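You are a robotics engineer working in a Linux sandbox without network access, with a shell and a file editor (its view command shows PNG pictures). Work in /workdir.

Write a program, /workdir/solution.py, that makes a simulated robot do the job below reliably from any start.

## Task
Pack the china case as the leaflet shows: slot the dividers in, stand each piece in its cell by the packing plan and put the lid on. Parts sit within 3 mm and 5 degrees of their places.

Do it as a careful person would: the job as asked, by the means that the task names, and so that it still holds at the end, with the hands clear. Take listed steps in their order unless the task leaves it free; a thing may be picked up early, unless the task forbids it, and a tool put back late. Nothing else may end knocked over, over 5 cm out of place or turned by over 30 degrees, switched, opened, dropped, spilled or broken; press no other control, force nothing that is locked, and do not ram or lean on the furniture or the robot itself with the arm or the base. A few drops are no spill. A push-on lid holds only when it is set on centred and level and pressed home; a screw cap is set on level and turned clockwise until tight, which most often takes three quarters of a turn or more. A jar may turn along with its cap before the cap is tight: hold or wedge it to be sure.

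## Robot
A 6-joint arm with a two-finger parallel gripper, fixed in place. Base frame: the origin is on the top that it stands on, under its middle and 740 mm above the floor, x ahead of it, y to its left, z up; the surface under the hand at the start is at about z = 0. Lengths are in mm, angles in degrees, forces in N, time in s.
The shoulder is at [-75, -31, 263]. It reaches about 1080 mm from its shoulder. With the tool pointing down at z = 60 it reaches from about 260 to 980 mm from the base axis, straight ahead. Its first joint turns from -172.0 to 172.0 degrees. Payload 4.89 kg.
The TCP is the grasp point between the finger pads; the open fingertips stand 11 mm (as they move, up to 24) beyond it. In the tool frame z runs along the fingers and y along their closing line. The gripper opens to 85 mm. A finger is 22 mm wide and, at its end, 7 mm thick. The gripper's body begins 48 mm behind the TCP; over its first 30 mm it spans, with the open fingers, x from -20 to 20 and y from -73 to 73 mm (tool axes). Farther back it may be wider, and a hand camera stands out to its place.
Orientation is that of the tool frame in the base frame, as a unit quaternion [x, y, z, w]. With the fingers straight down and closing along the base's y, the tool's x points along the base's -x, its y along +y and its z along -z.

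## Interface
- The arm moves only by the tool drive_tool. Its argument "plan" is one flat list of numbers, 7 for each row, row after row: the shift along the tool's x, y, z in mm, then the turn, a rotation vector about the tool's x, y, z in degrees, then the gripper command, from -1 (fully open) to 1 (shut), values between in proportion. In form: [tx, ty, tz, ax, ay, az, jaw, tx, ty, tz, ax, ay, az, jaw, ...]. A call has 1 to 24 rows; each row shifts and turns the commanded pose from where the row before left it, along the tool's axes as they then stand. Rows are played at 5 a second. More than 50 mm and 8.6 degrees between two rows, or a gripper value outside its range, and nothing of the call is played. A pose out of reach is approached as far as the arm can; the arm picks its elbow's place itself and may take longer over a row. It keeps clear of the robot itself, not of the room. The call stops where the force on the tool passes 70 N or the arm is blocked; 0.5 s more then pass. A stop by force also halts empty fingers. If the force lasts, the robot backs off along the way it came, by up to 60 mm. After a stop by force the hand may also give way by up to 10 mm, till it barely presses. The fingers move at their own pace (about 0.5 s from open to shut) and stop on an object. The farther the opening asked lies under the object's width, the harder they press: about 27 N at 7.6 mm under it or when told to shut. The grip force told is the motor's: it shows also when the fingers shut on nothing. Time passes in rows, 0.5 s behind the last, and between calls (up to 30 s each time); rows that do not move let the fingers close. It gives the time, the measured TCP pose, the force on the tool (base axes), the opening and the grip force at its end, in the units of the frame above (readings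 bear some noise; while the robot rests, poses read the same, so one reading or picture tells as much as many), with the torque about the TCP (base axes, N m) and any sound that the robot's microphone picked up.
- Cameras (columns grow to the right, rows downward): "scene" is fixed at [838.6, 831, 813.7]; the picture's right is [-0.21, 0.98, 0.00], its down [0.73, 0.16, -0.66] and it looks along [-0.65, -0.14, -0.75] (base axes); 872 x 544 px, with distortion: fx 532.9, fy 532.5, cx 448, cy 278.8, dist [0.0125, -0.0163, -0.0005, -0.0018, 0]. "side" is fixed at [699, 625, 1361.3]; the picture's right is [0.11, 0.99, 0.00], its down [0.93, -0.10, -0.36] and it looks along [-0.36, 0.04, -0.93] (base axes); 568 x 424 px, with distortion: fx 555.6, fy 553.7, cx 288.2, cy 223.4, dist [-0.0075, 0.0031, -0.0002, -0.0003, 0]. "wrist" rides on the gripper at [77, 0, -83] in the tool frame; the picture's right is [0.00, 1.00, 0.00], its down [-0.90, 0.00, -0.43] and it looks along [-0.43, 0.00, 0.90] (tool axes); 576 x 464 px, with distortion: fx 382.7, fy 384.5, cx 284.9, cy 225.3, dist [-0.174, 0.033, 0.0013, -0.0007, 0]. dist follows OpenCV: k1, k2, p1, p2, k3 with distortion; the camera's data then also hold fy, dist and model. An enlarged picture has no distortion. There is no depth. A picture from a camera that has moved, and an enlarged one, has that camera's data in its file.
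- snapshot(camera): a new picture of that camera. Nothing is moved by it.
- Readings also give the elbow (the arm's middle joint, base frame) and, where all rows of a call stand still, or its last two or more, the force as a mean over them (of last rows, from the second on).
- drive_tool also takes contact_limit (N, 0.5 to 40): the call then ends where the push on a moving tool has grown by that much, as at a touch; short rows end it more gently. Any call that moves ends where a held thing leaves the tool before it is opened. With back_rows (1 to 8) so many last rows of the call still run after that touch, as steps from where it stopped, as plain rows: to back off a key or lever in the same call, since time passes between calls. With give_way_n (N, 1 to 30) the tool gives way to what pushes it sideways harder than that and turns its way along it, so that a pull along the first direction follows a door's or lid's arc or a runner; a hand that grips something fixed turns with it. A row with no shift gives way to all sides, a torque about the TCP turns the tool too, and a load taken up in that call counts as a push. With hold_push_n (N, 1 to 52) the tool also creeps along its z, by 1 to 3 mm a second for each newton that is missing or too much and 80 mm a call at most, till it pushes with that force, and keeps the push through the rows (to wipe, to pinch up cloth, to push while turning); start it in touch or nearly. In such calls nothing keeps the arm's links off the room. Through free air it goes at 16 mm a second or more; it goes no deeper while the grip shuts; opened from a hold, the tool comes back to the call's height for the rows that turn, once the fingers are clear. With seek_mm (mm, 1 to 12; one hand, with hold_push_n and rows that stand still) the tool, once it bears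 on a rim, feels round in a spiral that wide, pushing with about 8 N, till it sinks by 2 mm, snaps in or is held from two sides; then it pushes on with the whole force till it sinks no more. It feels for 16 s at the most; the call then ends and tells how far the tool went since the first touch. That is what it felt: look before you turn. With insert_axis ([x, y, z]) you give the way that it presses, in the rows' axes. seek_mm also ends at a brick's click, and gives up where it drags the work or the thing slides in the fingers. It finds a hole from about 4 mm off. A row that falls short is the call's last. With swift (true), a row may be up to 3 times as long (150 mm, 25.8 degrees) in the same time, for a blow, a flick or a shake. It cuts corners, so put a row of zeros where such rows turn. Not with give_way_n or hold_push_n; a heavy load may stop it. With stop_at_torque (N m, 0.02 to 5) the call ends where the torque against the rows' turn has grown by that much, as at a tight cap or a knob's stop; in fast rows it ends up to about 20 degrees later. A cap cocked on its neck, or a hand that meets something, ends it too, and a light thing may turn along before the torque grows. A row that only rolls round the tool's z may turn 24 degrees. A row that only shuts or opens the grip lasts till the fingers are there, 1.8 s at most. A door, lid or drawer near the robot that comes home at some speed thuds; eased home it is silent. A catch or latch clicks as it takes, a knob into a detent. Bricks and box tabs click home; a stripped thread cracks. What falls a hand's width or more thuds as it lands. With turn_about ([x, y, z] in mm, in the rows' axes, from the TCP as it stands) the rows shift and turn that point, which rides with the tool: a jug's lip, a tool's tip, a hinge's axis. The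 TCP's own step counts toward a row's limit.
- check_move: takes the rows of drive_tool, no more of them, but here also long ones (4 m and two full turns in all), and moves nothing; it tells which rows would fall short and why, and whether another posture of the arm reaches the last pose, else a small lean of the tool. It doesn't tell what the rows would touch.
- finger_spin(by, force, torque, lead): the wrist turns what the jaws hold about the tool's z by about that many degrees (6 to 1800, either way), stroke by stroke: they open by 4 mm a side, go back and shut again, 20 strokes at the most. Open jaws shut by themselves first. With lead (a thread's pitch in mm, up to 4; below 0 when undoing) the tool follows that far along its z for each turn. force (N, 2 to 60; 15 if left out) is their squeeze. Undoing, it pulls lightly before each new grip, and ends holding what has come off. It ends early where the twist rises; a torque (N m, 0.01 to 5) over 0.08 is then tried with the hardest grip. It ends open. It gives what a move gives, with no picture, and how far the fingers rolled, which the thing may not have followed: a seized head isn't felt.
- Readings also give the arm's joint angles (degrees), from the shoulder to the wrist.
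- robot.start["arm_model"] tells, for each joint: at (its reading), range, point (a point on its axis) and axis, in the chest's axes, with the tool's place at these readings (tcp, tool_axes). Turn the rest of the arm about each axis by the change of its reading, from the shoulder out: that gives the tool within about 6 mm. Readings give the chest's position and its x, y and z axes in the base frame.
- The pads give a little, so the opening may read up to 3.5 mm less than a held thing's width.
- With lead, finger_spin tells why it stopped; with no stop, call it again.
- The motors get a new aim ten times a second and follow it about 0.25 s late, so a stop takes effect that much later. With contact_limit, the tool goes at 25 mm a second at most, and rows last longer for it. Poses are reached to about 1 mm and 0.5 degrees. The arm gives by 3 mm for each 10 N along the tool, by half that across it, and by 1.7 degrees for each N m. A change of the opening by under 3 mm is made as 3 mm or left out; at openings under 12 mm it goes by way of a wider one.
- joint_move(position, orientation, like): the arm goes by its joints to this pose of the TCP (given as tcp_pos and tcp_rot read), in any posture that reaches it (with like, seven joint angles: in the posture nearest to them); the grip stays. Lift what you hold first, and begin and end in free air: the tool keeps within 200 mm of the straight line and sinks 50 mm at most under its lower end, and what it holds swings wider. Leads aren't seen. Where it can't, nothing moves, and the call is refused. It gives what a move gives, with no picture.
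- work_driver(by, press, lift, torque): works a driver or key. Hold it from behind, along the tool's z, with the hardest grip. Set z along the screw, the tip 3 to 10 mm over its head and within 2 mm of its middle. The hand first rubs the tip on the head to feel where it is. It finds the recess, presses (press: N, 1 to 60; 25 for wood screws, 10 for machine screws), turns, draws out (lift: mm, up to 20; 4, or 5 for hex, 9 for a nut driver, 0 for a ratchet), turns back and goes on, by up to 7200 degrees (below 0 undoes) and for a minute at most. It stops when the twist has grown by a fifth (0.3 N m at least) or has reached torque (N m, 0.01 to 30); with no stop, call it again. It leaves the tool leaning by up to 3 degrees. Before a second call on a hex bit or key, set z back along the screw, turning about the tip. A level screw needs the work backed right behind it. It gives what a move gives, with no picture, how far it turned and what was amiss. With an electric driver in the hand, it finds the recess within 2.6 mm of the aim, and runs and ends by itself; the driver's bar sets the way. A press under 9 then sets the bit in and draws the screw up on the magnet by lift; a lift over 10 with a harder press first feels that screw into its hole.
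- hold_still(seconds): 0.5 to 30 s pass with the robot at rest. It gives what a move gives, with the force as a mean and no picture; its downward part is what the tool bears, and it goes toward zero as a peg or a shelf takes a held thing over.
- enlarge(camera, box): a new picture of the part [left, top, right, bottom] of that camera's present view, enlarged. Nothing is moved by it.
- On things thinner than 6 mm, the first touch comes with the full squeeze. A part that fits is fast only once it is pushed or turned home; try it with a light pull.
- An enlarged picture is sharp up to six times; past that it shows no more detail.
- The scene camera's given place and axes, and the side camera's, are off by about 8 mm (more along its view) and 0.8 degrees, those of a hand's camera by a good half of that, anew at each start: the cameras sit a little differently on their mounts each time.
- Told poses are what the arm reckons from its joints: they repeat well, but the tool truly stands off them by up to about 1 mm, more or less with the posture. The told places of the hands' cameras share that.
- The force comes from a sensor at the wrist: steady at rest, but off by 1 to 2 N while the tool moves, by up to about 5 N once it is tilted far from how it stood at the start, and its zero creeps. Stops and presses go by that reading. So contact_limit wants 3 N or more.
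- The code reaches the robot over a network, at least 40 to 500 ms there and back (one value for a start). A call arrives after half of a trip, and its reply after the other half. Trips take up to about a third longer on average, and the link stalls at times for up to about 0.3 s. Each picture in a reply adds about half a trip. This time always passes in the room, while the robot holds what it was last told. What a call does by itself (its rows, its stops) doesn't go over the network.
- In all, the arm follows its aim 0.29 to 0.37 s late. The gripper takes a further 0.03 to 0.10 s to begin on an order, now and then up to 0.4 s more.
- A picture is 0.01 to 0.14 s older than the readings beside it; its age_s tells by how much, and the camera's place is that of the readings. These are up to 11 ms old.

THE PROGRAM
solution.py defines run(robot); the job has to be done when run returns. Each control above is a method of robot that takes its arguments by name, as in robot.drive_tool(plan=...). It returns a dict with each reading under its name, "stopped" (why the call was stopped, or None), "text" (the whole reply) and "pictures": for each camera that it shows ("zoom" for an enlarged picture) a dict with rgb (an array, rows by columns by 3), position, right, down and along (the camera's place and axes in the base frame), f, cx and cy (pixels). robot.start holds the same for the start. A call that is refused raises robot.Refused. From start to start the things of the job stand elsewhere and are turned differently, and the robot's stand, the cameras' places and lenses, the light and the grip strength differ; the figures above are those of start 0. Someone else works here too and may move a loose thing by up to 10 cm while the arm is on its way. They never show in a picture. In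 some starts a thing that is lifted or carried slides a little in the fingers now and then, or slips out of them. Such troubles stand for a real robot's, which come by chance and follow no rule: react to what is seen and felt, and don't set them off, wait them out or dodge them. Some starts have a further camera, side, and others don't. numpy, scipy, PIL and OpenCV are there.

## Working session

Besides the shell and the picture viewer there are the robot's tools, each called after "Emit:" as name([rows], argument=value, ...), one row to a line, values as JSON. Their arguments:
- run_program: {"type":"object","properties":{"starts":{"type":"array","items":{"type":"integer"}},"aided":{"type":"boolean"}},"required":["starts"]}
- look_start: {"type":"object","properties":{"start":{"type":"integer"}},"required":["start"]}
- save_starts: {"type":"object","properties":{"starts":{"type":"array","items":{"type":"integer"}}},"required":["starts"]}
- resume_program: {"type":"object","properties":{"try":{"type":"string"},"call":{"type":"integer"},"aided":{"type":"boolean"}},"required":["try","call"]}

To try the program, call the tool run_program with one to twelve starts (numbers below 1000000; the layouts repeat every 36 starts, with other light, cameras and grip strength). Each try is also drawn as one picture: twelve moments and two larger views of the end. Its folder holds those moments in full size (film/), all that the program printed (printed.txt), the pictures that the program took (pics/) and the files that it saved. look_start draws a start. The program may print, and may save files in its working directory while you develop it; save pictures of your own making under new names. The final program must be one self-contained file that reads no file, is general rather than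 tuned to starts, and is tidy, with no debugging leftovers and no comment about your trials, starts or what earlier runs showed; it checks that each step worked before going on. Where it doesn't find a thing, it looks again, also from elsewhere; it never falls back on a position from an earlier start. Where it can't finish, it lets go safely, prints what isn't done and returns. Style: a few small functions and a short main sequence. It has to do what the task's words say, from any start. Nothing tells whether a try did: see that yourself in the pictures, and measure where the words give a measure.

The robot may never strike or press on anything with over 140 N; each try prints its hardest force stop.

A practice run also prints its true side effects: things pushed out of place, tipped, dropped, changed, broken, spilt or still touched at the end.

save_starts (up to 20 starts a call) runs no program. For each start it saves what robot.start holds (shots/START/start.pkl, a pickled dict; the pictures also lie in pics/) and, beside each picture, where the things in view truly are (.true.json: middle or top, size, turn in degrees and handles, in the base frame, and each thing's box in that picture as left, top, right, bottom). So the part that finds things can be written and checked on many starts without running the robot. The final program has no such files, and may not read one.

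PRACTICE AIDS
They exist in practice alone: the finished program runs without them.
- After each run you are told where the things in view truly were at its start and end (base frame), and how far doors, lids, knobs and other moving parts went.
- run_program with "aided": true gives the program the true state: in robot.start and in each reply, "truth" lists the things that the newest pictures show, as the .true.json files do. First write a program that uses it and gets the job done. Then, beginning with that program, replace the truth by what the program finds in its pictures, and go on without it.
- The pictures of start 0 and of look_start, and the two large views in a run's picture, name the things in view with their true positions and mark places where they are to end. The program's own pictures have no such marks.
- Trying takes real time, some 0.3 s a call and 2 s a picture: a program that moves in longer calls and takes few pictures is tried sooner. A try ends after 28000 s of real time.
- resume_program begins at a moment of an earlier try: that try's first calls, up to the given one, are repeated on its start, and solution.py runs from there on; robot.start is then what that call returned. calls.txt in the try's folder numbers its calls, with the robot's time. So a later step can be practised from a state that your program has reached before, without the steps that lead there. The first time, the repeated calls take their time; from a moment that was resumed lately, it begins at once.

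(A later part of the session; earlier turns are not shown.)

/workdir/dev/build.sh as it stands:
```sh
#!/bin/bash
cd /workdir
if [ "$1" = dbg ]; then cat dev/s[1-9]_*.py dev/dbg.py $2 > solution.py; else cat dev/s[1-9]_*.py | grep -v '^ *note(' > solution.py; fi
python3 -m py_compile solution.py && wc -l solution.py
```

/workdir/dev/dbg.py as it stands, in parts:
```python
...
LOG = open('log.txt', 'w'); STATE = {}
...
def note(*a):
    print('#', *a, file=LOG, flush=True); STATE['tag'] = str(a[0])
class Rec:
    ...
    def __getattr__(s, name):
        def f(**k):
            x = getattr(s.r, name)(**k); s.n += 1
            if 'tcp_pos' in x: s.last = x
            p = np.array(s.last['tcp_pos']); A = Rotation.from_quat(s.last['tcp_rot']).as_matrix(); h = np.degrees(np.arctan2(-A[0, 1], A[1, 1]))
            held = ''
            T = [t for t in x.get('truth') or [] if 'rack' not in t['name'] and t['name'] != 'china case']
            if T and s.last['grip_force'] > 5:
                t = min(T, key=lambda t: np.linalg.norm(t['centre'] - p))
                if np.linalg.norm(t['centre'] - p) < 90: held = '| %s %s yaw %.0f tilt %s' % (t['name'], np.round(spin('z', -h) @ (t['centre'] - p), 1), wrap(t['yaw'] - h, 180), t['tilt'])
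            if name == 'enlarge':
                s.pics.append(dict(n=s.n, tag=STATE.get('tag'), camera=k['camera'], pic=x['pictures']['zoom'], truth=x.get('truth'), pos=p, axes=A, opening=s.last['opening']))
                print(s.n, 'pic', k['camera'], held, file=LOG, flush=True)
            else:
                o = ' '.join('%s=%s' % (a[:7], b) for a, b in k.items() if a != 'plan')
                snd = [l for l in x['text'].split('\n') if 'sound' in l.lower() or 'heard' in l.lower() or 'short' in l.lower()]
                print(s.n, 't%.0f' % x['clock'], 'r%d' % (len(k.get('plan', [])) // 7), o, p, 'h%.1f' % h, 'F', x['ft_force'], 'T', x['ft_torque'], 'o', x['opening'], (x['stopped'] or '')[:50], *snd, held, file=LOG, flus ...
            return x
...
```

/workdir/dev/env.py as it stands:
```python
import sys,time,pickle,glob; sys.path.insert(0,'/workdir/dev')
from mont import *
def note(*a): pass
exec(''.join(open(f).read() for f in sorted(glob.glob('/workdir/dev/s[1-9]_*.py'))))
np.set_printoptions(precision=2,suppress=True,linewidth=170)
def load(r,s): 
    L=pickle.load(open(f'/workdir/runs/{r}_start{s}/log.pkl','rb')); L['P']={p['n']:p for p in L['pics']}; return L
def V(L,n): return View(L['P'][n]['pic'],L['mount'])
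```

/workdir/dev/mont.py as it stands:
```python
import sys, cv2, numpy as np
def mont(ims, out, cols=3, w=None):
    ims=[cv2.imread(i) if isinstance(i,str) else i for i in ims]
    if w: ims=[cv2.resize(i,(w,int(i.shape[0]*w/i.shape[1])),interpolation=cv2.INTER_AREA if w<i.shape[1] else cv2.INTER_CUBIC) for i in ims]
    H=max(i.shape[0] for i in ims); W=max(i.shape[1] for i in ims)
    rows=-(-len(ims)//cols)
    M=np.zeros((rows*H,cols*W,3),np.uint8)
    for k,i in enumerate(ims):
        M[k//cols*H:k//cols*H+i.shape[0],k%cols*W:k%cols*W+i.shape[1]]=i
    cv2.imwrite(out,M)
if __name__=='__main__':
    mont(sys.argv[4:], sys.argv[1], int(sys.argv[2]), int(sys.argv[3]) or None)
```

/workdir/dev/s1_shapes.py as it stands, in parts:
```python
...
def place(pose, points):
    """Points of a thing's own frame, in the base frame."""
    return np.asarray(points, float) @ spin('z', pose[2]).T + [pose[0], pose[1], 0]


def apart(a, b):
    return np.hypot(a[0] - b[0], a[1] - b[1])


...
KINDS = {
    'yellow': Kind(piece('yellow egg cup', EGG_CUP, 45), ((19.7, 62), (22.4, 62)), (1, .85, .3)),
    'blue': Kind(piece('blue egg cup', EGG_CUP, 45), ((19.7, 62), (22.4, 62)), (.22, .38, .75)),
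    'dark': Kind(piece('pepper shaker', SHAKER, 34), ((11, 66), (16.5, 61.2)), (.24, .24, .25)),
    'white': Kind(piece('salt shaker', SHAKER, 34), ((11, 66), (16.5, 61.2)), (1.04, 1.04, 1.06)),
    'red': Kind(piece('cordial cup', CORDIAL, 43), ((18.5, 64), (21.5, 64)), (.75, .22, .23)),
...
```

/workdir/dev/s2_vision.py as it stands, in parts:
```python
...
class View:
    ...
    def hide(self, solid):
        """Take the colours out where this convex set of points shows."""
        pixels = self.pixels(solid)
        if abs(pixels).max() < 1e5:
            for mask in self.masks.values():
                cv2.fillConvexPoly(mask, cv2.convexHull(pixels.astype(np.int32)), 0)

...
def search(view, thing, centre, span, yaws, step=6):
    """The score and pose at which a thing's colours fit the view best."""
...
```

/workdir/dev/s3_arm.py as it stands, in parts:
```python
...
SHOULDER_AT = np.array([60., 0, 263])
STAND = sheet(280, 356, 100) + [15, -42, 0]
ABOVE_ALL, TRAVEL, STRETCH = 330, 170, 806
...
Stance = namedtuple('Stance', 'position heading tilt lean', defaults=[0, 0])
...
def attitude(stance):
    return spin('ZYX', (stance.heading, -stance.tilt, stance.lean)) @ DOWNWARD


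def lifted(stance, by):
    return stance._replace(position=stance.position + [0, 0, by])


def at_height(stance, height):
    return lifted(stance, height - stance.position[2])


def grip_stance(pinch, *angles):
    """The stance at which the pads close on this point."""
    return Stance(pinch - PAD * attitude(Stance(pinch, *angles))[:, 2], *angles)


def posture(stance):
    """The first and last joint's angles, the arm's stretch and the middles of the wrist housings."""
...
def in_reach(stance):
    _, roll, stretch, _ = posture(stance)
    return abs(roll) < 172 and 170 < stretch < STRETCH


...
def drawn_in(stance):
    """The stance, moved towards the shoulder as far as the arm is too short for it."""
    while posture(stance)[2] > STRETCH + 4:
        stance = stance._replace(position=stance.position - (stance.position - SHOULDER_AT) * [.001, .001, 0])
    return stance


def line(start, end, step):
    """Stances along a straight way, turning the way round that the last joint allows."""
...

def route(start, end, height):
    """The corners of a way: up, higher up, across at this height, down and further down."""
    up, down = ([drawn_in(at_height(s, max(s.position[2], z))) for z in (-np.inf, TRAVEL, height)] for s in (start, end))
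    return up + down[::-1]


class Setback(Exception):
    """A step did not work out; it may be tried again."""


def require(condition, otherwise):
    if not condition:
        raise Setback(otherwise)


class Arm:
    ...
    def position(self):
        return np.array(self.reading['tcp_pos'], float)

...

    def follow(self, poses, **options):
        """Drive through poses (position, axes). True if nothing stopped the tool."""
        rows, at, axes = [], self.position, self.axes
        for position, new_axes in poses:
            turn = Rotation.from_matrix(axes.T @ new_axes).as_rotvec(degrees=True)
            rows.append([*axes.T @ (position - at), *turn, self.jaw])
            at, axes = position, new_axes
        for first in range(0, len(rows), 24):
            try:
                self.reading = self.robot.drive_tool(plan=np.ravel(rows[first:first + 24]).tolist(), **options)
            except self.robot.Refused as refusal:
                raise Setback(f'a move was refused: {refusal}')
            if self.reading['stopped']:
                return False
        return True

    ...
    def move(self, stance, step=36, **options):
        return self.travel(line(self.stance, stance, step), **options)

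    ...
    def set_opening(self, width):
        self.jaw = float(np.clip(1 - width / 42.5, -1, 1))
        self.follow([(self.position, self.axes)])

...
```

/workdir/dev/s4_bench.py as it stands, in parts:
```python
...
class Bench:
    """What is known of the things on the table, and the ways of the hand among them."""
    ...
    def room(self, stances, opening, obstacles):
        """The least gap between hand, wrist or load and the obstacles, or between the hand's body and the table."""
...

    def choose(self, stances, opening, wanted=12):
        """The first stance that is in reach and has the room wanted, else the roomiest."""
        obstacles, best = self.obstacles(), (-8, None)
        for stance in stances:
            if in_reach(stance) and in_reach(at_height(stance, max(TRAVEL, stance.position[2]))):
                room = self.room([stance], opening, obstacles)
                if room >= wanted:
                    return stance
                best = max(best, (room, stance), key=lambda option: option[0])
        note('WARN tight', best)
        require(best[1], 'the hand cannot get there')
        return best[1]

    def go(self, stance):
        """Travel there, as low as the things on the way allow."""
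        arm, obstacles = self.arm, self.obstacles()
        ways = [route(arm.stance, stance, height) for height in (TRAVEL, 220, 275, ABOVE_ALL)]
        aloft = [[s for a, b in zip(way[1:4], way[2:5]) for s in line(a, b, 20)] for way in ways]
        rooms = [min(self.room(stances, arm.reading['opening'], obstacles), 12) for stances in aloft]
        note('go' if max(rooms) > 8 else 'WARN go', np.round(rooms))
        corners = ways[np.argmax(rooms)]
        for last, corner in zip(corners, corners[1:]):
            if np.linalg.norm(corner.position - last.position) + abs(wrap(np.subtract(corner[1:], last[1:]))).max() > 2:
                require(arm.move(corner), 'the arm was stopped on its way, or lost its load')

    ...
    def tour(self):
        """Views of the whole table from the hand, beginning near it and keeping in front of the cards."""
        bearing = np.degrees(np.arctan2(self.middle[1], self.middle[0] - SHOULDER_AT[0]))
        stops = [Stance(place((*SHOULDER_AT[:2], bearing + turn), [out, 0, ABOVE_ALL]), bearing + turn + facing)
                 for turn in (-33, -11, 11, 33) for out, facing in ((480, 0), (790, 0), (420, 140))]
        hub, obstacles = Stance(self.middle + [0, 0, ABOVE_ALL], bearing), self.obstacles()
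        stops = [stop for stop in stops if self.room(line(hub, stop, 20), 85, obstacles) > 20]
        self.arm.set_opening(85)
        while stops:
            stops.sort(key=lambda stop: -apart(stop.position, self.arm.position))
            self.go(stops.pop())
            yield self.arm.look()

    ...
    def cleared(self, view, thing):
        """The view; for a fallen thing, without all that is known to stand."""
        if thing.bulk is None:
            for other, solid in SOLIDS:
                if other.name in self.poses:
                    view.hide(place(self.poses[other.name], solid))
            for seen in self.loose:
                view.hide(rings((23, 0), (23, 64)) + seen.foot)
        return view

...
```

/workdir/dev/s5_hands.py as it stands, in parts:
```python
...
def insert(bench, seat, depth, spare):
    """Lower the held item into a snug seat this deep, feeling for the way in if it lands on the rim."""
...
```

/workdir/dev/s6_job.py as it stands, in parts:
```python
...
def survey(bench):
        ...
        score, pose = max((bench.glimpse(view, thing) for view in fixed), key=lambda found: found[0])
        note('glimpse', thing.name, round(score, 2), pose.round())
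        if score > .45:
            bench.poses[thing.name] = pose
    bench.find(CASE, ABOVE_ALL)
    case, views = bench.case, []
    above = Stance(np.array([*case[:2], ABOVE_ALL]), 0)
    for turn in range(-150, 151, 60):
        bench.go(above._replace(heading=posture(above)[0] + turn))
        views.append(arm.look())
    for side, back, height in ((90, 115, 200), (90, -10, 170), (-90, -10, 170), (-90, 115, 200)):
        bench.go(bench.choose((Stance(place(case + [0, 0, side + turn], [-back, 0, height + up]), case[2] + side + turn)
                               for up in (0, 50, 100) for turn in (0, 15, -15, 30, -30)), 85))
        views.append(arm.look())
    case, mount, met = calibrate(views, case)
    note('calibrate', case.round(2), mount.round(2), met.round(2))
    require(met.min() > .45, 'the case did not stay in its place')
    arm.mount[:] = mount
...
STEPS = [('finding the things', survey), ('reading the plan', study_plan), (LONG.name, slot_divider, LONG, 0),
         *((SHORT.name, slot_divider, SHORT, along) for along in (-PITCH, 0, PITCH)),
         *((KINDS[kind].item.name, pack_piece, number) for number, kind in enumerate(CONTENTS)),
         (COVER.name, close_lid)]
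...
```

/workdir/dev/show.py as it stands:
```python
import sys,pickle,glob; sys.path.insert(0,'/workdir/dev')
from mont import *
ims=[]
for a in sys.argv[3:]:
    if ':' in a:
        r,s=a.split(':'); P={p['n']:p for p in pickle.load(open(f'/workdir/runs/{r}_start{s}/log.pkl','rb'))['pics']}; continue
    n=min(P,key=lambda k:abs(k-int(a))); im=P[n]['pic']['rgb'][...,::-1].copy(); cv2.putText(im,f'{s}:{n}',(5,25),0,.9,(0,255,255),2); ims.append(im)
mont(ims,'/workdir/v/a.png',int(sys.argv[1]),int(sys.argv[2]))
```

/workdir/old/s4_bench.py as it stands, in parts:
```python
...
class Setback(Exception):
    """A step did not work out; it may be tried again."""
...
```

```bash
cd /workdir; cat > dev/x_map.py <<'E'
import re
def run(robot):
    arm = Arm(robot); out = []
    arm.move(at_height(arm.stance, 250))
    b0 = np.degrees(np.arctan2(arm.position[1], arm.position[0] - 60))
    def rows(stances):
        R, at, axes = [], arm.position, arm.axes
        for s in stances:
            A = attitude(s); R += [*axes.T @ (s.position - at), *Rotation.from_matrix(axes.T @ A).as_rotvec(degrees=True), -1]; at, axes = s.position, A
        return [float(x) for x in R]
    def P(r, z, b): return place((60, 0, b), [r, 0, z])
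    for b in (b0,):
      for tilt in (0, -25, -45, 20, 40):
        for z in (60, 170, 250, 330):
            for h in range(-165, 180, 30) if tilt else range(-170, 180, 20):
                rs = list(range(520, 139, -20))
                S = [Stance(P(550, 250, b), b), Stance(P(550, 250, b), b + h / 2), Stance(P(550, 250, b), b + h, tilt), Stance(P(540, z, b), b + h, tilt)] + [Stance(P(r, z, b), b + h, tilt) for r in rs]
                t = robot.check_move(plan=rows(S))['text']
                m = re.search(r'row (\d+): ([^;]*)', t)
                out.append((b, tilt, z, h, m and int(m[1]), m and m[2], t))
    pickle.dump(out, open('map.pkl', 'wb')); print(out[0][-1][:600])
E
dev/build.sh dbg dev/x_map.py
```

```text
1294 solution.py
```

Emit:
run_program(starts=[1], aided=true)

```text
start 1: the program ran to its end; ended at 43 s after 265 calls; force stops 0; side effects: none; picture: runs/018_start1/film.png
truly, at the start (base frame, mm): china case middle [542.0, -221.0, 25.0], turned -48.0 degrees; long divider middle [542.0, 48.0, 26.0], turned -50.0 degrees; short divider middle [441.0, 60.0, 26.0], turned -50.0 degrees; short divider middle [535.0, -52.0, 26.0], turned -50.0 degrees; short divider middle [515.0, 26.0, 26.0], turned -50.0 degrees; egg cup middle [663.0, -111.0, 31.0], turned -85.0 degrees; egg cup middle [642.0, -519.0, 31.0], turned -30.0 degrees; egg cup middle [766.0, -291.0, 31.0], turned 85.0 degrees; egg cup middle [752.0, -150.0, 31.0], turned -65.0 degrees; cordial cup middle [479.0, -379.0, 32.0], turned -37.0 degrees; cordial cup middle [913.0, -406.0, 32.0], turned -143.0 degrees; salt shaker middle [750.0, -460.0, 33.0], turned 139.0 degrees; pepper shaker middle [445.0, -469.0, 33.0], turned -177.0 degrees; china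 case lid middle [284.0, -14.0, 33.0], turned -41.0 degrees
truly, at the end (base frame, mm): china case middle [542.0, -221.0, 25.0], turned -48.0 degrees; long divider middle [542.0, 48.0, 26.0], turned -50.0 degrees; short divider middle [441.0, 60.0, 26.0], turned -50.0 degrees; short divider middle [535.0, -52.0, 26.0], turned -50.0 degrees; short divider middle [515.0, 26.0, 26.0], turned -50.0 degrees; egg cup middle [663.0, -111.0, 31.0], turned -85.0 degrees; egg cup middle [642.0, -519.0, 31.0], turned -30.0 degrees; egg cup middle [766.0, -291.0, 31.0], turned 85.0 degrees; egg cup middle [752.0, -150.0, 31.0], turned -65.0 degrees; cordial cup middle [479.0, -379.0, 32.0], turned -37.0 degrees; cordial cup middle [913.0, -406.0, 32.0], turned -143.0 degrees; salt shaker middle [750.0, -460.0, 33.0], turned 139.0 degrees; pepper shaker middle [445.0, -469.0, 33.0], turned -177.0 degrees; china case lid middle [284.0, -14.0, 33.0], turned -41.0 degrees
would fall short: row 18, 19, 20, 21, 22, 23, 24 (row 18: the arm would meet the robot's body; short by 16.0 mm and 0.0 degrees; no clear posture reaches the last pose from here)
```

```bash
cd /workdir; cat > /tmp/t.py <<'E'
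import pickle,numpy as np,itertools
O=pickle.load(open('/workdir/runs/018_start1/map.pkl','rb'))
print(O[0][0], set(o[5] for o in O))
for (t,z),g in itertools.groupby(O,lambda o:o[1:3]):
    print('%3d %3d'%(t,z),' '.join('%4s'%('-' if o[4] is None else str(540-20*(o[4]-4))+{'t':'','j':'j'}.get(o[5][0],'?') if o[4]>4 else 'R%d'%o[4]) for o in g))
E
python3 /tmp/t.py
```

```text
-67.91012117600894 {None, 'joint 1 at its end (1 is at the shoulder)', 'joint 6 at its end (1 is at the shoulder)', "the arm can't take that pose from this posture", "the arm would meet the robot's body"}
  0  60  260  260  260  280  300  280  280  260  260  260  260  260  280  300  280  280 280j   R3
  0 170  180  200  200  200  180  200  220  220  200  180  200  200  200  180  180  180 280j   R3
  0 250  180  200  200  200  180  180  180  180  180  180  200  200  200  180  160 180j 280j   R3
  0 330  160  160  160  160  140  140  140  140  160  160  160  160  160  140 140j 180j 280j   R3
-25  60  360  340  360  300  240  220  200  200  260  300  320   R3
-25 170  340  260  340  300  180    -    -    -  160  240  300   R3
-25 250  240  260  340  280  140  140  140    -  140  160  180   R3
-25 330  220  220  340  280    -    -    -    -    -    - 180j   R3
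-45  60  420  460  420  340  240  220  200  200  260  300  440   R3
-45 170  420  480  420  320  220    -    -    -  140  240  340   R3
-45 250  380  480  420  320  220    -    -    -    -  140  300   R3
-45 330 280j  480  420  320  220    -    -    -    -    -  160   R3
 20  60  200  200  260  300  320  340  340  320  300  280  260   R3
 20 170  140  140  180  240  280  320  300  260  220  180 200j   R3
 20 250  140  140  140  160  220  240  240  240  220  180 200j   R3
 20 330    -    -    -    -  160  200  200  220  200  160 200j   R3
 40  60  200  200  260  300  360  400  400  440  400  300  240   R3
 40 170    -    -  140  240  340  400  400  460  400  320  220   R3
 40 250    -    -  140  140  300  360  340  460  420  320  240   R3
 40 330    -    -    -    -  180  260  280  460  420  320  240   R3
```

```bash
cd /workdir; python3 - <<'E'
s=open('dev/x_map.py').read()
a=s.index("    for b in (b0,):"); e=s.index("                t = robot")
s=s[:a]+'''    for tilt, h in ((0, 0), (-30, 0)):
        for z in (60, 170, 250, 330):
            for b in range(-135, 151, 15):
                rs = list(range(520, 139, -20))
                S = [Stance(P(600, 200, x), x) for x in np.linspace(b0, b, 4)[1:]] + [Stance(P(540, z, b), b + h, tilt)] + [Stance(P(r, z, b), b + h, tilt) for r in rs]
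'''+s[e:]
s=s.replace("print(out[0][-1][:600])","")
open('dev/x_map.py','w').write(s)
E
dev/build.sh dbg dev/x_map.py
```

```text
1293 solution.py
```

Emit:
run_program(starts=[0,22], aided=true)

```text
start 0: the program ran to its end; ended at 19 s after 161 calls; force stops 0; side effects: none; picture: runs/019_start0/film.png
truly, at the start (base frame, mm): china case middle [216.0, 609.0, 25.0], turned 21.0 degrees; long divider middle [-112.0, 492.0, 26.0], turned 47.0 degrees; short divider middle [-110.0, 391.0, 26.0], turned 47.0 degrees; short divider middle [-11.0, 499.0, 26.0], turned 47.0 degrees; short divider middle [-86.0, 469.0, 26.0], turned 47.0 degrees; egg cup middle [431.0, 762.0, 31.0], turned -52.0 degrees; egg cup middle [463.0, 902.0, 31.0], turned -154.0 degrees; egg cup middle [390.0, 708.0, 31.0], turned 134.0 degrees; egg cup middle [311.0, 931.0, 31.0], turned -59.0 degrees; cordial cup middle [354.0, 818.0, 32.0], turned -110.0 degrees; cordial cup middle [529.0, 834.0, 32.0], turned -7.0 degrees; salt shaker middle [65.0, 776.0, 33.0], turned -26.0 degrees; pepper shaker middle [176.0, 841.0, 33.0], turned 147.0 degrees; china case lid middle [93.0, 326.0, 33.0], turned 53.0 degrees; divider rack middle [-86.0, 469.0, 9.0], turned 47.0 degrees; leaflet middle [-183.0, 749.0, 133.0], turned 45.0 degrees
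truly, at the end (base frame, mm): china case middle [216.0, 609.0, 25.0], turned 21.0 degrees; long divider middle [-112.0, 492.0, 26.0], turned 47.0 degrees; short divider middle [-110.0, 391.0, 26.0], turned 47.0 degrees; short divider middle [-11.0, 499.0, 26.0], turned 47.0 degrees; short divider middle [-86.0, 469.0, 26.0], turned 47.0 degrees; egg cup middle [431.0, 762.0, 31.0], turned -52.0 degrees; egg cup middle [463.0, 902.0, 31.0], turned -154.0 degrees; egg cup middle [390.0, 708.0, 31.0], turned 134.0 degrees; egg cup middle [311.0, 931.0, 31.0], turned -59.0 degrees; cordial cup middle [354.0, 818.0, 32.0], turned -110.0 degrees; cordial cup middle [529.0, 834.0, 32.0], turned -7.0 degrees; salt shaker middle [65.0, 776.0, 33.0], turned -26.0 degrees; pepper shaker middle [176.0, 841.0, 33.0], turned 147.0 degrees; china case lid middle [93.0, 326.0, 33.0], turned 53.0 degrees; divider rack middle [-86.0, 469.0, 9.0], turned 47.0 degrees; leaflet middle [-183.0, 749.0, 133.0], turned 45.0 degrees

start 22: the program ran to its end; ended at 10 s after 161 calls; force stops 0; side effects: none; picture: runs/019_start22/film.png
truly, at the start (base frame, mm): china case middle [691.0, 165.0, 25.0], turned -46.0 degrees; long divider middle [929.0, 245.0, 26.0], turned -148.0 degrees; short divider middle [955.0, 343.0, 26.0], turned -148.0 degrees; short divider middle [830.0, 267.0, 26.0], turned -148.0 degrees; short divider middle [911.0, 275.0, 26.0], turned -148.0 degrees; egg cup middle [420.0, 38.0, 31.0], turned -50.0 degrees; egg cup middle [423.0, -299.0, 31.0], turned -105.0 degrees; egg cup middle [229.0, -64.0, 31.0], turned -80.0 degrees; egg cup middle [330.0, 68.0, 31.0], turned 75.0 degrees; cordial cup middle [499.0, -59.0,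 32.0], turned -91.0 degrees; cordial cup middle [552.0, 112.0, 32.0], turned 47.0 degrees; salt shaker middle [272.0, -158.0, 33.0], turned -37.0 degrees; pepper shaker middle [589.0, 24.0, 33.0], turned -45.0 degrees; china case lid middle [768.0, 462.0, 33.0], turned -161.0 degrees
truly, at the end (base frame, mm): china case middle [691.0, 165.0, 25.0], turned -46.0 degrees; long divider middle [929.0, 245.0, 26.0], turned -148.0 degrees; short divider middle [955.0, 343.0, 26.0], turned -148.0 degrees; short divider middle [830.0, 267.0, 26.0], turned -148.0 degrees; short divider middle [911.0, 275.0, 26.0], turned -148.0 degrees; egg cup middle [420.0, 38.0, 31.0], turned -50.0 degrees; egg cup middle [423.0, -299.0, 31.0], turned -105.0 degrees; egg cup middle [229.0, -64.0, 31.0], turned -80.0 degrees; egg cup middle [330.0, 68.0, 31.0], turned 75.0 degrees; cordial cup middle [499.0, -59.0, 32.0], turned -91.0 degrees; cordial cup middle [552.0, 112.0, 32.0], turned 47.0 degrees; salt shaker middle [272.0, -158.0, 33.0], turned -37.0 degrees; pepper shaker middle [589.0, 24.0, 33.0], turned -45.0 degrees; china case lid middle [768.0, 462.0, 33.0], turned -161.0 degrees
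```

```bash
cd /workdir; cat > /tmp/t.py <<'E'
import pickle,numpy as np,itertools
for s in (0,22):
  O=pickle.load(open(f'/workdir/runs/019_start{s}/map.pkl','rb'))
  print('       ',' '.join('%4d'%b for b in range(-135,151,15)))
  for (t,z),g in itertools.groupby(O,lambda o:o[1:3]):
    print('%3d %3d'%(t,z),' '.join('%4s'%('-' if o[4] is None else str(540-20*(o[4]-4))+{'t':'','j':'j'}.get(o[5][0],'?') if o[4]>4 else 'R%d'%o[4]) for o in g))
E
python3 /tmp/t.py; python3 - <<'E'
import sys; sys.path.insert(0,'/workdir/dev')
from mont import *
mont([cv2.imread(f) for f in ('/workdir/start0/pics/000_scene.png','/workdir/start0/pics/000_side.png')],'/workdir/v/a.png',2,800)
E
```

```text
        -135 -120 -105  -90  -75  -60  -45  -30  -15    0   15   30   45   60   75   90  105  120  135  150
  0  60   R3   R3   R3  380  260  260  260  260  260  260  260  260  260  260  260  260  260  260  260   R2
  0 170   R3   R3   R3  400  180  180  180  180  180  180  180  180  180  180  280  300  320  340  400   R2
  0 250   R3   R3   R3  400  180  180  180  180  180  180  180  180  180  320  340  340  380  420  460   R2
  0 330   R3   R3   R3  420  160  160  160  160  160  160  160  160  160  360  380  380  400  440  500   R2
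-30  60   R3   R3   R3  260  200  220  180  140  140  140  140  140  140  140  140  140  140  180  200   R2
-30 170   R3   R3   R3  280    -    -    -    -    -    -    -    -    -    -  160  180  200  220  280   R2
-30 250   R3   R3   R3  280    -    -    -    -    -    -    -    -    -  180  220  220  240  280  340   R2
-30 330   R3   R3   R3  280    -    -    -    -    -    -    -    -    -  220  240  240  280  320  360   R2
        -135 -120 -105  -90  -75  -60  -45  -30  -15    0   15   30   45   60   75   90  105  120  135  150
  0  60   R3   R3   R3  380  260  260  260  260  260  260  260  260  260  260  260  260  260  260  260   R3
  0 170   R3   R3   R3  400  180  180  180  180  180  180  180  180  180  180  280  300  320  340  400   R3
  0 250   R3   R3   R3  400  180  180  180  180  180  180  180  180  180  320  340  340  380  420  460   R3
  0 330   R3   R3   R3  420  160  160  160  160  160  160  160  160  160  360  380  380  400  440  500   R3
-30  60   R3   R3   R3  260  200  220  180  140  140  140  140  140  140  140  140  140  140  180  200   R3
-30 170   R3   R3   R3  280    -    -    -    -    -    -    -    -    -    -  160  180  200  220  280   R3
-30 250   R3   R3   R3  280    -    -    -    -    -    -    -    -    -  200  220  220  240  280  340   R3
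-30 330   R3   R3   R3  280    -    -    -    -    -    -    -    -    -  220  240  240  280  320  360   R3
```

View /workdir/v/a.png

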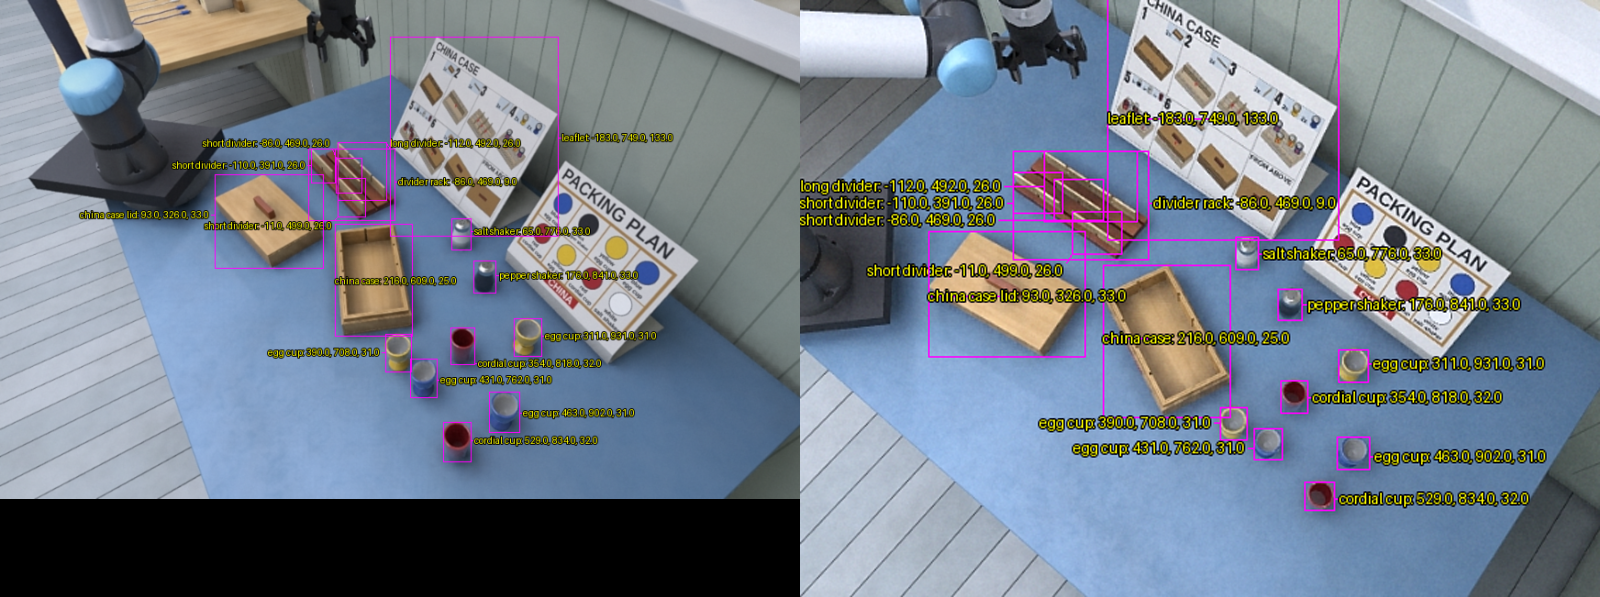

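```bash
cd /workdir; python3 - <<'E'
import pickle,numpy as np
S=pickle.load(open('dev/scenes.pkl','rb'))
for k in sorted(S)[:26] if isinstance(S,dict) else range(26):
    T=S[k][2]; o=[]
    f=lambda t:'%4.0f@%4.0f'%(np.hypot(t['centre'][0]-60,t['centre'][1]),np.degrees(np.arctan2(t['centre'][1],t['centre'][0]-60)))
    g=lambda n:[t for t in T if t['name']==n]
    P=sorted([t for t in T if t['name'].split()[-1] in('cup','shaker')],key=lambda t:np.hypot(t['centre'][0]-60,t['centre'][1]))
    print(k,*(f(g(n)[0]) if g(n) else '-' for n in('china case','china case lid','long divider')),'|',f(P[0]),f(P[-1]))
E
```

```text
0  629@  76  328@  84  521@ 109 |  776@  90  988@  66
1  530@ -25  224@  -4  484@   6 |  565@ -42  945@ -25
2  509@ -29  266@ -40  412@   5 |  637@ -39  955@ -36
3  554@ -17  318@  -7  509@  16 |  775@ -25 1049@ -18
4  533@ -52  291@ -30  472@ -19 |  440@ -87  914@ -78
5  571@ -25  282@ -25  503@  12 |  705@ -43 1032@ -24
6  604@ -16  264@ -15  485@  22 |  470@ -38  986@ -24
7  537@ -15  249@  -4  452@  20 |  463@ -28  919@ -22
8  585@ -15  309@  -4  514@  14 |  686@  -1 1001@ -39
9  547@ -22  235@  -7  472@  17 |  656@  -7 1022@ -21
10  559@ -17  290@  -5  455@  21 |  416@ -28 1045@ -18
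11  501@ -11  221@  -5  406@  19 |  611@ -27  899@ -26
12  668@ -17  298@ -15  440@  10 |  772@ -36 1041@ -30
13  550@ -19  275@ -10  454@  21 |  733@ -20  984@ -35
14  573@ -18  286@ -31  466@  20 |  506@ -29  849@ -11
15  606@ -24  255@ -19  463@  17 |  693@ -38  968@ -21
16  586@ -26  847@  -7  901@ -28 |  191@  -5  609@ -13
17  612@ -19  258@ -16  406@  13 |  491@ -30  996@ -24
18  619@ -23  285@ -30  484@  13 |  624@ -43 1003@ -21
19  605@ -14  234@  -9  425@  21 |  623@ -37  919@ -21
20  529@ -23  235@ -12  455@  16 |  702@ -43  949@ -23
21  495@ -23  226@ -26  464@  14 |  583@ -41  895@ -28
22  652@  15  845@  33  903@  16 |  181@ -21  530@   3
23  578@ -32  329@  -9  509@   6 |  661@ -13 1022@ -25
24  556@ -18  288@   6  467@  21 |  572@   1  895@ -34
25  599@ -22  299@ -16  435@  13 |  596@ -36 1042@ -33
```

```bash
cd /workdir; python3 - <<'E'
p='dev/s3_arm.py'; s=open(p).read()
a=s.index("def route(start, end, height):"); e=s.index("class Setback")
s=s[:a]+'''def along(corners, step):
    return [stance for start, end in zip(corners, corners[1:]) for stance in line(start, end, step)]


def kept_out(stance, radius):
    """The stance, moved at least this far out from the shoulder, with the last joint as it was."""
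    out = (stance.position - SHOULDER_AT) * [1, 1, 0]
    moved = stance._replace(position=stance.position + out * max(radius / np.linalg.norm(out) - 1, 0))
    return moved._replace(heading=stance.heading + posture(moved)[0] - posture(stance)[0])


def route(start, end, height, radius):
    """The corners of a way: up, on to this height and radius, across, and down again."""
    up, down = ([s, at_height(s, max(s.position[2], TRAVEL)), kept_out(at_height(s, max(s.position[2], height)), radius)]
                for s in (start, end))
    return [drawn_in(corner) for corner in up + down[::-1]]


def roomy(options, room, wanted, least):
    """The options that have the room wanted, in their order; then the others, the roomiest first."""
    tight = []
    for option in options:
        gap = room(option)
        if gap >= wanted:
            yield option
        elif gap > least:
            tight.append((gap, option))
    note('WARN tight', np.round(sorted(gap for gap, _ in tight)[-1:]))
    yield from (option for _, option in sorted(tight, key=lambda found: -found[0]))


'''+s[e:]
a=s.index("    def follow(self"); e=s.index("        for first in range(0, len(rows), 24):")
s=s[:a]+'''    def rows(self, poses):
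        rows, at, axes = [], self.position, self.axes
        for position, new_axes in poses:
            turn = Rotation.from_matrix(axes.T @ new_axes).as_rotvec(degrees=True)
            rows.append([*axes.T @ (position - at), *turn, self.jaw])
            at, axes = position, new_axes
        return rows

    def can_pass(self, corners):
        """Whether the arm's joints and the robot's own body let the tool go by these corners."""
        way = along(corners, 36)
        way = way[::-(len(way) // 24 + 1)][::-1]
        try:
            reply = self.robot.check_move(plan=np.ravel(self.rows((s.position, attitude(s)) for s in way)).tolist())
        except self.robot.Refused:
            return False
        return 'fall short' not in reply['text']

    def follow(self, poses, **options):
        """Drive through poses (position, axes). True if nothing stopped the tool."""
        rows = self.rows(poses)
'''+s[e:]
open(p,'w').write(s)

p='dev/s4_bench.py'; s=open(p).read()
a=s.index("    def choose(self"); e=s.index("        for last, corner in zip(corners")
s=s[:a]+'''    def reaches(self, stance):
        """Whether the arm gets there, and a little nearer to its shoulder too."""
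        inward = (SHOULDER_AT - stance.position) * [1, 1, 0] / apart(stance.position, SHOULDER_AT)
        return self.arm.can_pass(route(self.arm.stance, stance._replace(position=stance.position + 8 * inward), TRAVEL, 620))

    def choose(self, stances, opening, wanted=12):
        """The first stance that is in reach and has the room wanted, else the roomiest."""
        obstacles = self.obstacles()
        stances = (s for s in stances if in_reach(s) and in_reach(at_height(s, max(TRAVEL, s.position[2]))))
        stance = next(filter(self.reaches, roomy(stances, lambda s: self.room([s], opening, obstacles), wanted, -8)), None)
        require(stance, 'the hand cannot get there')
        return stance

    def go(self, stance):
        """Travel there, as low and as straight as the things on the way and the robot's body allow."""
        arm, obstacles = self.arm, self.obstacles()
        ways = (route(arm.stance, stance, height, radius) for radius in (0, 450, 620) for height in (TRAVEL, 220, 275, ABOVE_ALL))
        ways = roomy(ways, lambda way: self.room(along(way[1:5], 20), arm.reading['opening'], obstacles), 10, -np.inf)
        corners = next(filter(arm.can_pass, ways), None)
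        require(corners, 'the arm finds no way')
'''+s[e:]
s=s.replace("stops = [stop for stop in stops if self.room(line(hub, stop, 20), 85, obstacles) > 20]","stops = [stop for stop in stops if self.room(line(hub, stop, 20), 85, obstacles) > 20 and self.reaches(stop)]")
open(p,'w').write(s)

p='dev/s6_job.py'; s=open(p).read()
s=s.replace("        bench.go(above._replace(heading=posture(above)[0] + turn))\n","        bench.go(bench.choose((lifted(above._replace(heading=posture(above)[0] + turn), -down) for down in (0, 50, 100)), 85))\n")
open(p,'w').write(s)

p='dev/dbg.py'; s=open(p).read()
s=s.replace("            if 'tcp_pos' in x: s.last = x\n","""            if name == 'check_move':
                if 'fall short' in x['text']: print('# NO', x['text'].split('(', 1)[-1][:90], file=LOG, flush=True)
                return x
            if 'tcp_pos' in x: s.last = x
""")
open(p,'w').write(s)
E
cat > /tmp/t.py <<'E'
exec(open('/workdir/dev/env.py').read())
L=load('017',0); L1=load('017',1)
for l in (L,L1):
  last=None
  for n,p in l['P'].items():
    for t in p['truth'] or []:
        if t['name'].split()[-1] in('cup','shaker') and abs(t['tilt'])>30 and p['camera']=='wrist' and p['pos'][2]<200 and apart(p['pos'],t['centre'])<120: print(n,t['name'],t['centre'],t['yaw'],t['tilt'],p['pos'],p['tag'])
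  print()
E
python3 /tmp/t.py | head -40;  grep "^# \(guess\|pin fal\|SETB\|gripped\|placed\|approach\|WARN\)" runs/017_start0/log.txt | cut -c1-100 | tail -n +42 | grep -v "pin fallen.*\[[ -]*0\.[0-9]* *-\?0\.[0-9]* *-\?0\.[0-9]* *\]" | head -40
```

```text
# guess fallen blue egg cup 0.42 [308. 915.  75.]
# guess fallen blue egg cup 0.5 [188. 849.  30.]
# guess fallen blue egg cup 0.42 [356. 813.  60.]
# guess fallen blue egg cup 0.41 [554. 891.  60.]
# guess fallen blue egg cup 0.32 [104. 105. 115.]
# guess fallen blue egg cup 0.34 [128.  93. 165.]
# guess fallen blue egg cup 0.35 [-268.  333.   70.]
# SETBACK the arm was stopped on its way, or lost its load
# approach [457. 794.  69.] [-73.   0.   0.]
# gripped blue egg cup
# SETBACK the blue egg cup slipped out of the fingers
# approach [464. 899.  68.] [251. -20.   0.]
# gripped blue egg cup
# placed 0.6
# approach [178. 843.  69.] [-73.   0.   0.]
# gripped pepper shaker
# SETBACK TEST drop
# guess fallen pepper shaker 0.86 [104. 105. 135.]
# SETBACK the arm was stopped on its way, or lost its load
# SETBACK the arm was stopped on its way, or lost its load
# SETBACK the arm was stopped on its way, or lost its load
# SETBACK the arm was stopped on its way, or lost its load
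# SETBACK the arm was stopped on its way, or lost its load
# SETBACK the arm was stopped on its way, or lost its load
```

```bash
cd /workdir; python3 - <<'E'
p='dev/s4_bench.py'; s=open(p).read()
s=s.replace("""        if thing.bulk is None:
            for other""","""        if thing.bulk is None:
            view.hide(np.vstack([STAND, STAND * [1, 1, 0]]))
            for other""")
open(p,'w').write(s)
E
cat > dev/x_piece.py <<'E'
# practice: let each piece fall over where it stands
STEPS[:] = STEPS[:2] + [STEPS[i] for i in (6, 8, 10, 11, 12)]
_take, DROPPED = take, {}
def take(bench, item, stance, **k):
    if not any(item is x.item for x in KINDS.values()) or k or DROPPED.get(len(bench.packed)): return _take(bench, item, stance, **k)
    DROPPED[len(bench.packed)] = 1; arm = bench.arm
    _take(bench, item, stance)
    rng = np.random.default_rng(int(abs(stance.position[0])))
    opts = [grip_stance(stance.position * [1, 1, 0] + [*rng.uniform(-50, 50, 2), z], stance.heading + rng.uniform(-180, 180), stance.tilt + t) for z in (55, 70, 90) for _ in range(30) for t in (-55, 55) if abs(stance.tilt + t) < 78]
    bench.held = None
    bench.go(bench.choose(opts, 75, 14)); arm.set_opening(75)
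    raise Setback('TEST drop')
_claim = Bench.claim_piece
def claim(self, kind):
    if DROPPED.get(len(self.packed)) == 1:
        DROPPED[len(self.packed)] = 2; return None
    return _claim(self, kind)
Bench.claim_piece = claim
E
dev/build.sh dbg dev/x_piece.py
```

```text
1333 solution.py
```

Emit:
run_program(starts=[1,22], aided=true)

```text
start 1: the program ran to its end; ended at 745 s after 601 calls; force stops 0; side effects: none; picture: runs/020_start1/film.png
truly, at the start (base frame, mm): china case middle [542.0, -221.0, 25.0], turned -48.0 degrees; long divider middle [542.0, 48.0, 26.0], turned -50.0 degrees; short divider middle [441.0, 60.0, 26.0], turned -50.0 degrees; short divider middle [535.0, -52.0, 26.0], turned -50.0 degrees; short divider middle [515.0, 26.0, 26.0], turned -50.0 degrees; egg cup middle [663.0, -111.0, 31.0], turned -85.0 degrees; egg cup middle [642.0, -519.0, 31.0], turned -30.0 degrees; egg cup middle [766.0, -291.0, 31.0], turned 85.0 degrees; egg cup middle [752.0, -150.0, 31.0], turned -65.0 degrees; cordial cup middle [479.0, -379.0, 32.0], turned -37.0 degrees; cordial cup middle [913.0, -406.0, 32.0], turned -143.0 degrees; salt shaker middle [750.0, -460.0, 33.0], turned 139.0 degrees; pepper shaker middle [445.0, -469.0, 33.0], turned -177.0 degrees; china case lid middle [284.0, -14.0, 33.0], turned -41.0 degrees
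truly, at the end (base frame, mm): china case middle [542.0, -221.0, 25.0], turned -48.0 degrees; long divider middle [542.0, 48.0, 26.0], turned -50.0 degrees; short divider middle [441.0, 60.0, 26.0], turned -50.0 degrees; short divider middle [535.0, -52.0, 26.0], turned -50.0 degrees; short divider middle [515.0, 26.0, 26.0], turned -50.0 degrees; egg cup middle [619.0, -264.0, 39.0], turned -71.0 degrees; egg cup middle [642.0, -519.0, 31.0], turned -30.0 degrees; egg cup middle [501.0, -219.0, 39.0], turned -179.0 degrees; egg cup middle [752.0, -150.0, 31.0], turned -65.0 degrees; cordial cup middle [539.0, -260.0, 40.0], turned -179.0 degrees; cordial cup middle [913.0, -406.0, 32.0], turned -143.0 degrees; salt shaker middle [576.0, -302.0, 41.0], turned -37.0 degrees; pepper shaker middle [543.0, -180.0, 41.0], turned -118.0 degrees; china case lid middle [284.0, -14.0, 33.0], turned -41.0 degrees; divider rack middle [515.0, 26.0, 9.0], turned -50.0 degrees

start 22: the program ran to its end; ended at 569 s after 510 calls; force stops 0; side effects: none; picture: runs/020_start22/film.png
truly, at the start (base frame, mm): china case middle [691.0, 165.0, 25.0], turned -46.0 degrees; long divider middle [929.0, 245.0, 26.0], turned -148.0 degrees; short divider middle [955.0, 343.0, 26.0], turned -148.0 degrees; short divider middle [830.0, 267.0, 26.0], turned -148.0 degrees; short divider middle [911.0, 275.0, 26.0], turned -148.0 degrees; egg cup middle [420.0, 38.0, 31.0], turned -50.0 degrees; egg cup middle [423.0, -299.0, 31.0], turned -105.0 degrees; egg cup middle [229.0, -64.0, 31.0], turned -80.0 degrees; egg cup middle [330.0, 68.0, 31.0], turned 75.0 degrees; cordial cup middle [499.0, -59.0, 32.0], turned -91.0 degrees; cordial cup middle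 [552.0, 112.0, 32.0], turned 47.0 degrees; salt shaker middle [272.0, -158.0, 33.0], turned -37.0 degrees; pepper shaker middle [589.0, 24.0, 33.0], turned -45.0 degrees; china case lid middle [768.0, 462.0, 33.0], turned -161.0 degrees
truly, at the end (base frame, mm): china case middle [691.0, 165.0, 25.0], turned -46.0 degrees; long divider middle [929.0, 245.0, 26.0], turned -148.0 degrees; short divider middle [955.0, 343.0, 26.0], turned -148.0 degrees; short divider middle [830.0, 267.0, 26.0], turned -148.0 degrees; short divider middle [911.0, 275.0, 26.0], turned -148.0 degrees; egg cup middle [769.0, 124.0, 39.0], turned -69.0 degrees; egg cup middle [423.0, -299.0, 31.0], turned -105.0 degrees; egg cup middle [229.0, -64.0, 31.0], turned -80.0 degrees; egg cup middle [651.0, 165.0, 39.0], turned -69.0 degrees; cordial cup middle [485.0, -112.0, 19.0], turned -92.0 degrees; cordial cup middle [613.0, 207.0, 40.0], turned 96.0 degrees; salt shaker middle [729.0, 85.0, 41.0], turned 68.0 degrees; pepper shaker middle [692.0, 204.0, 41.0], turned 3.0 degrees; china case lid middle [768.0, 462.0, 33.0], turned -161.0 degrees; packing plan middle [648.0, -138.0, 113.0], turned -140.0 degrees; leaflet middle [987.0, 62.0, 133.0], turned -135.0 degrees
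```

```bash
cd /workdir; cat > dev/ev.sh <<'E'
#!/bin/bash
# ev.sh RUN START [skip] [count]: events with call numbers
awk '/^[0-9]/{n=$1} /^# (guess|pin fal|SETB|gripped|placed|approach|WARN|NO|seated|wiggled)|Traceback|Error/{print n, $0}' /workdir/runs/$1_start$2/log.txt | sed 's/  */ /g; s/ # / /; s/fallen //' | cut -c1-100 | tail -n +${3:-1} | head -${4:-50}
E
chmod +x dev/ev.sh; dev/ev.sh 020 1 1 70
```

```text
62 approach [ 766. -292. 69.] [38. 0. 0.]
71 gripped yellow egg cup
77 SETBACK TEST drop
91 guess yellow egg cup 1.02 [ 781. -318. 120.]
95 pin yellow egg cup [1.68 1.68 1.16] [ 786.5 -302.7 119.1]
96 approach [ 769. -272. 30.] [119. -50. 0.]
104 gripped yellow egg cup
110 placed 2.1
112 approach [ 675. -376. 69.] [115. 0. 0.]
121 gripped yellow egg cup
131 placed 0.2
142 approach [ 663. -110. 69.] [38. 0. 0.]
151 gripped blue egg cup
157 SETBACK TEST drop
171 guess blue egg cup 0.8 [ 691. -102. 265.]
175 pin blue egg cup [ 0.74 -0.11 0.93] [716.1 -87.3 464.3]
179 pin blue egg cup [1.5 1.51 1. ] [703. -93. 478.9]
180 approach [692. -74. 34.] [659. -20. 0.]
188 gripped blue egg cup
195 placed 0.0
199 guess blue egg cup 0.97 [ 727. -270. 85.]
204 pin blue egg cup [1.34 1.35 1.79] [ 735.8 -256. 278.4]
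205 approach [ 741. -291. 30.] [278. -50. 0.]
213 gripped blue egg cup
219 placed 0.9
221 approach [ 675. -106. 69.] [-86. 0. 0.]
230 gripped blue egg cup
240 placed 0.4
251 approach [ 444. -468. 69.] [-142. 0. 0.]
260 gripped pepper shaker
266 SETBACK TEST drop
280 guess pepper shaker 0.82 [871. 84. 315.]
285 pin pepper shaker [-1.07 0.96 1.19] [921.3 -67.2 556.3]
289 pin pepper shaker [-0.74 0.04 -0.21] [787.9 -39.5 610.1]
290 guess pepper shaker 0.81 [925. 90. 315.]
296 pin pepper shaker [-0.59 0.9 -0.17] [996.5 -57.1 361.6]
302 pin pepper shaker [-0.63 -0.18 -0.54] [850.9 88.2 337.2]
316 guess pepper shaker 0.93 [ 955. -588. 150.]
320 pin pepper shaker [-1. 1.15 0.93] [ 863.3 -723.9 164.5]
324 pin pepper shaker [-1. 0.96 0.96] [ 738.5 -842.5 120.5]
327 guess pepper shaker 0.84 [1027. -618. 330.]
331 pin pepper shaker [-1. 1.04 0.06] [1169.6 -489.6 299.4]
331 WARN tight []
331 SETBACK the hand cannot get there
385 guess pepper shaker 0.82 [ 403. -504. 290.]
389 pin pepper shaker [1.46 1.46 1.17] [ 405.6 -503.9 280.4]
390 approach [ 412. -538. 30.] [280. -50. 0.]
398 gripped pepper shaker
404 placed 6.1
406 approach [ 675. -106. 69.] [-83. 0. 0.]
415 gripped pepper shaker
425 placed 0.4
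436 approach [ 749. -460. 69.] [-142. 0. 0.]
445 gripped salt shaker
452 SETBACK TEST drop
466 guess salt shaker 1.08 [ 727. -480. 50.]
470 pin salt shaker [1.48 1.48 1.35] [ 734.5 -462.8 49. ]
471 approach [ 758. -436. 30.] [ 49. -50. 0.]
479 gripped salt shaker
485 placed 7.5
487 approach [ 645. -406. 69.] [45. 0. 0.]
496 gripped salt shaker
506 placed 0.2
517 approach [ 478. -378. 69.] [38. 0. 0.]
526 gripped cordial cup
532 SETBACK TEST drop
546 guess cordial cup 0.95 [ 499. -420. 280.]
550 pin cordial cup [0.93 2.06 1.61] [ 486.5 -397.2 315.5]
554 pin cordial cup [2.07 2.07 1.48] [ 486.6 -397.2 315.5]
555 approach [ 512. -422. 30.] [315. -50. 0.]
```

```bash
cd /workdir; dev/ev.sh 020 22 1 90 | grep -v "gripped\|TEST"; cat > /tmp/t.py <<'E'
exec(open('/workdir/dev/env.py').read())
L=load('020',1); ims=[]
print([(n,p['camera']) for n,p in L['P'].items() if 150<n<260])
for l in open('/workdir/runs/020_start1/log.txt'):
    pass
E
python3 /tmp/t.py | cut -c1-100; python3 dev/show.py 3 600 020:1 280 285 290 320 385 389
```

```text
67 approach [327. 68. 69.] [ 40. -10. 0.]
77 NO row 7: the arm would meet the robot's body; short by 0.0 mm and 4.0 degrees; another postu
100 guess yellow egg cup 0.97 [302. 40. 90.]
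104 pin yellow egg cup [-0.02 1.81 1.27] [324.6 67.2 97.2]
108 pin yellow egg cup [1.75 1.69 1.2 ] [324.8 67.7 96.8]
109 approach [321. 103. 30.] [ 97. -50. 0.]
124 placed 1.2
126 approach [556. 324. 69.] [93. 0. 0.]
145 placed 0.1
156 approach [420. 37. 69.] [40. 0. 0.]
185 guess blue egg cup 0.93 [320. 10. 70.]
189 pin blue egg cup [-0.11 1.77 1.2 ] [346.4 41.1 85.9]
193 pin blue egg cup [1.78 1.78 1.21] [346.8 41.5 86.2]
194 approach [349. 77. 30.] [ 86. -50. 0.]
208 placed 1.3
210 approach [556. 324. 69.] [82. 0. 0.]
229 placed 0.2
240 approach [589. 24. 69.] [40. 0. 0.]
269 guess pepper shaker 0.9 [566. -2. 95.]
273 pin pepper shaker [1.59 1.58 1.02] [586.5 10.2 91.1]
274 approach [586. 41. 33.] [271. 24. 0.]
288 placed -1.5
290 approach [556. 324. 69.] [-93. 0. 0.]
309 placed 0.1
320 approach [ 271. -162. 69.] [-92. -10. 0.]
349 guess salt shaker 1.0 [ 254. -218. 210.]
354 pin salt shaker [0.12 1.48 1.27] [ 275.6 -191.3 154.6]
359 pin salt shaker [1.34 1.37 1.63] [ 285.5 -196.6 318.9]
360 approach [ 311. -219. 31.] [319. -43. 0.]
374 placed 6.7
376 approach [556. 324. 69.] [-45. 0. 0.]
395 placed -0.1
406 approach [499. -60. 69.] [40. 0. 0.]
436 guess cordial cup 0.91 [470. -98. 225.]
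441 pin cordial cup [1.68 1.52 1.98] [ 485.3 -112.9 373. ]
442 WARN tight [-0.]
442 approach [ 503. -106. 32.] [553. -38. 12.]
450 SETBACK something is in the way at the cordial cup
462 approach [551. 112. 69.] [-140. 0. 0.]
481 placed 2.5
488 approach [613. 202. 77.] [359. 0. 0.]
499 placed 0.3
[(164, 'wrist'), (169, 'wrist'), (171, 'scene'), (175, 'wrist'), (179, 'wrist'), (180, 'scene'), (19
```

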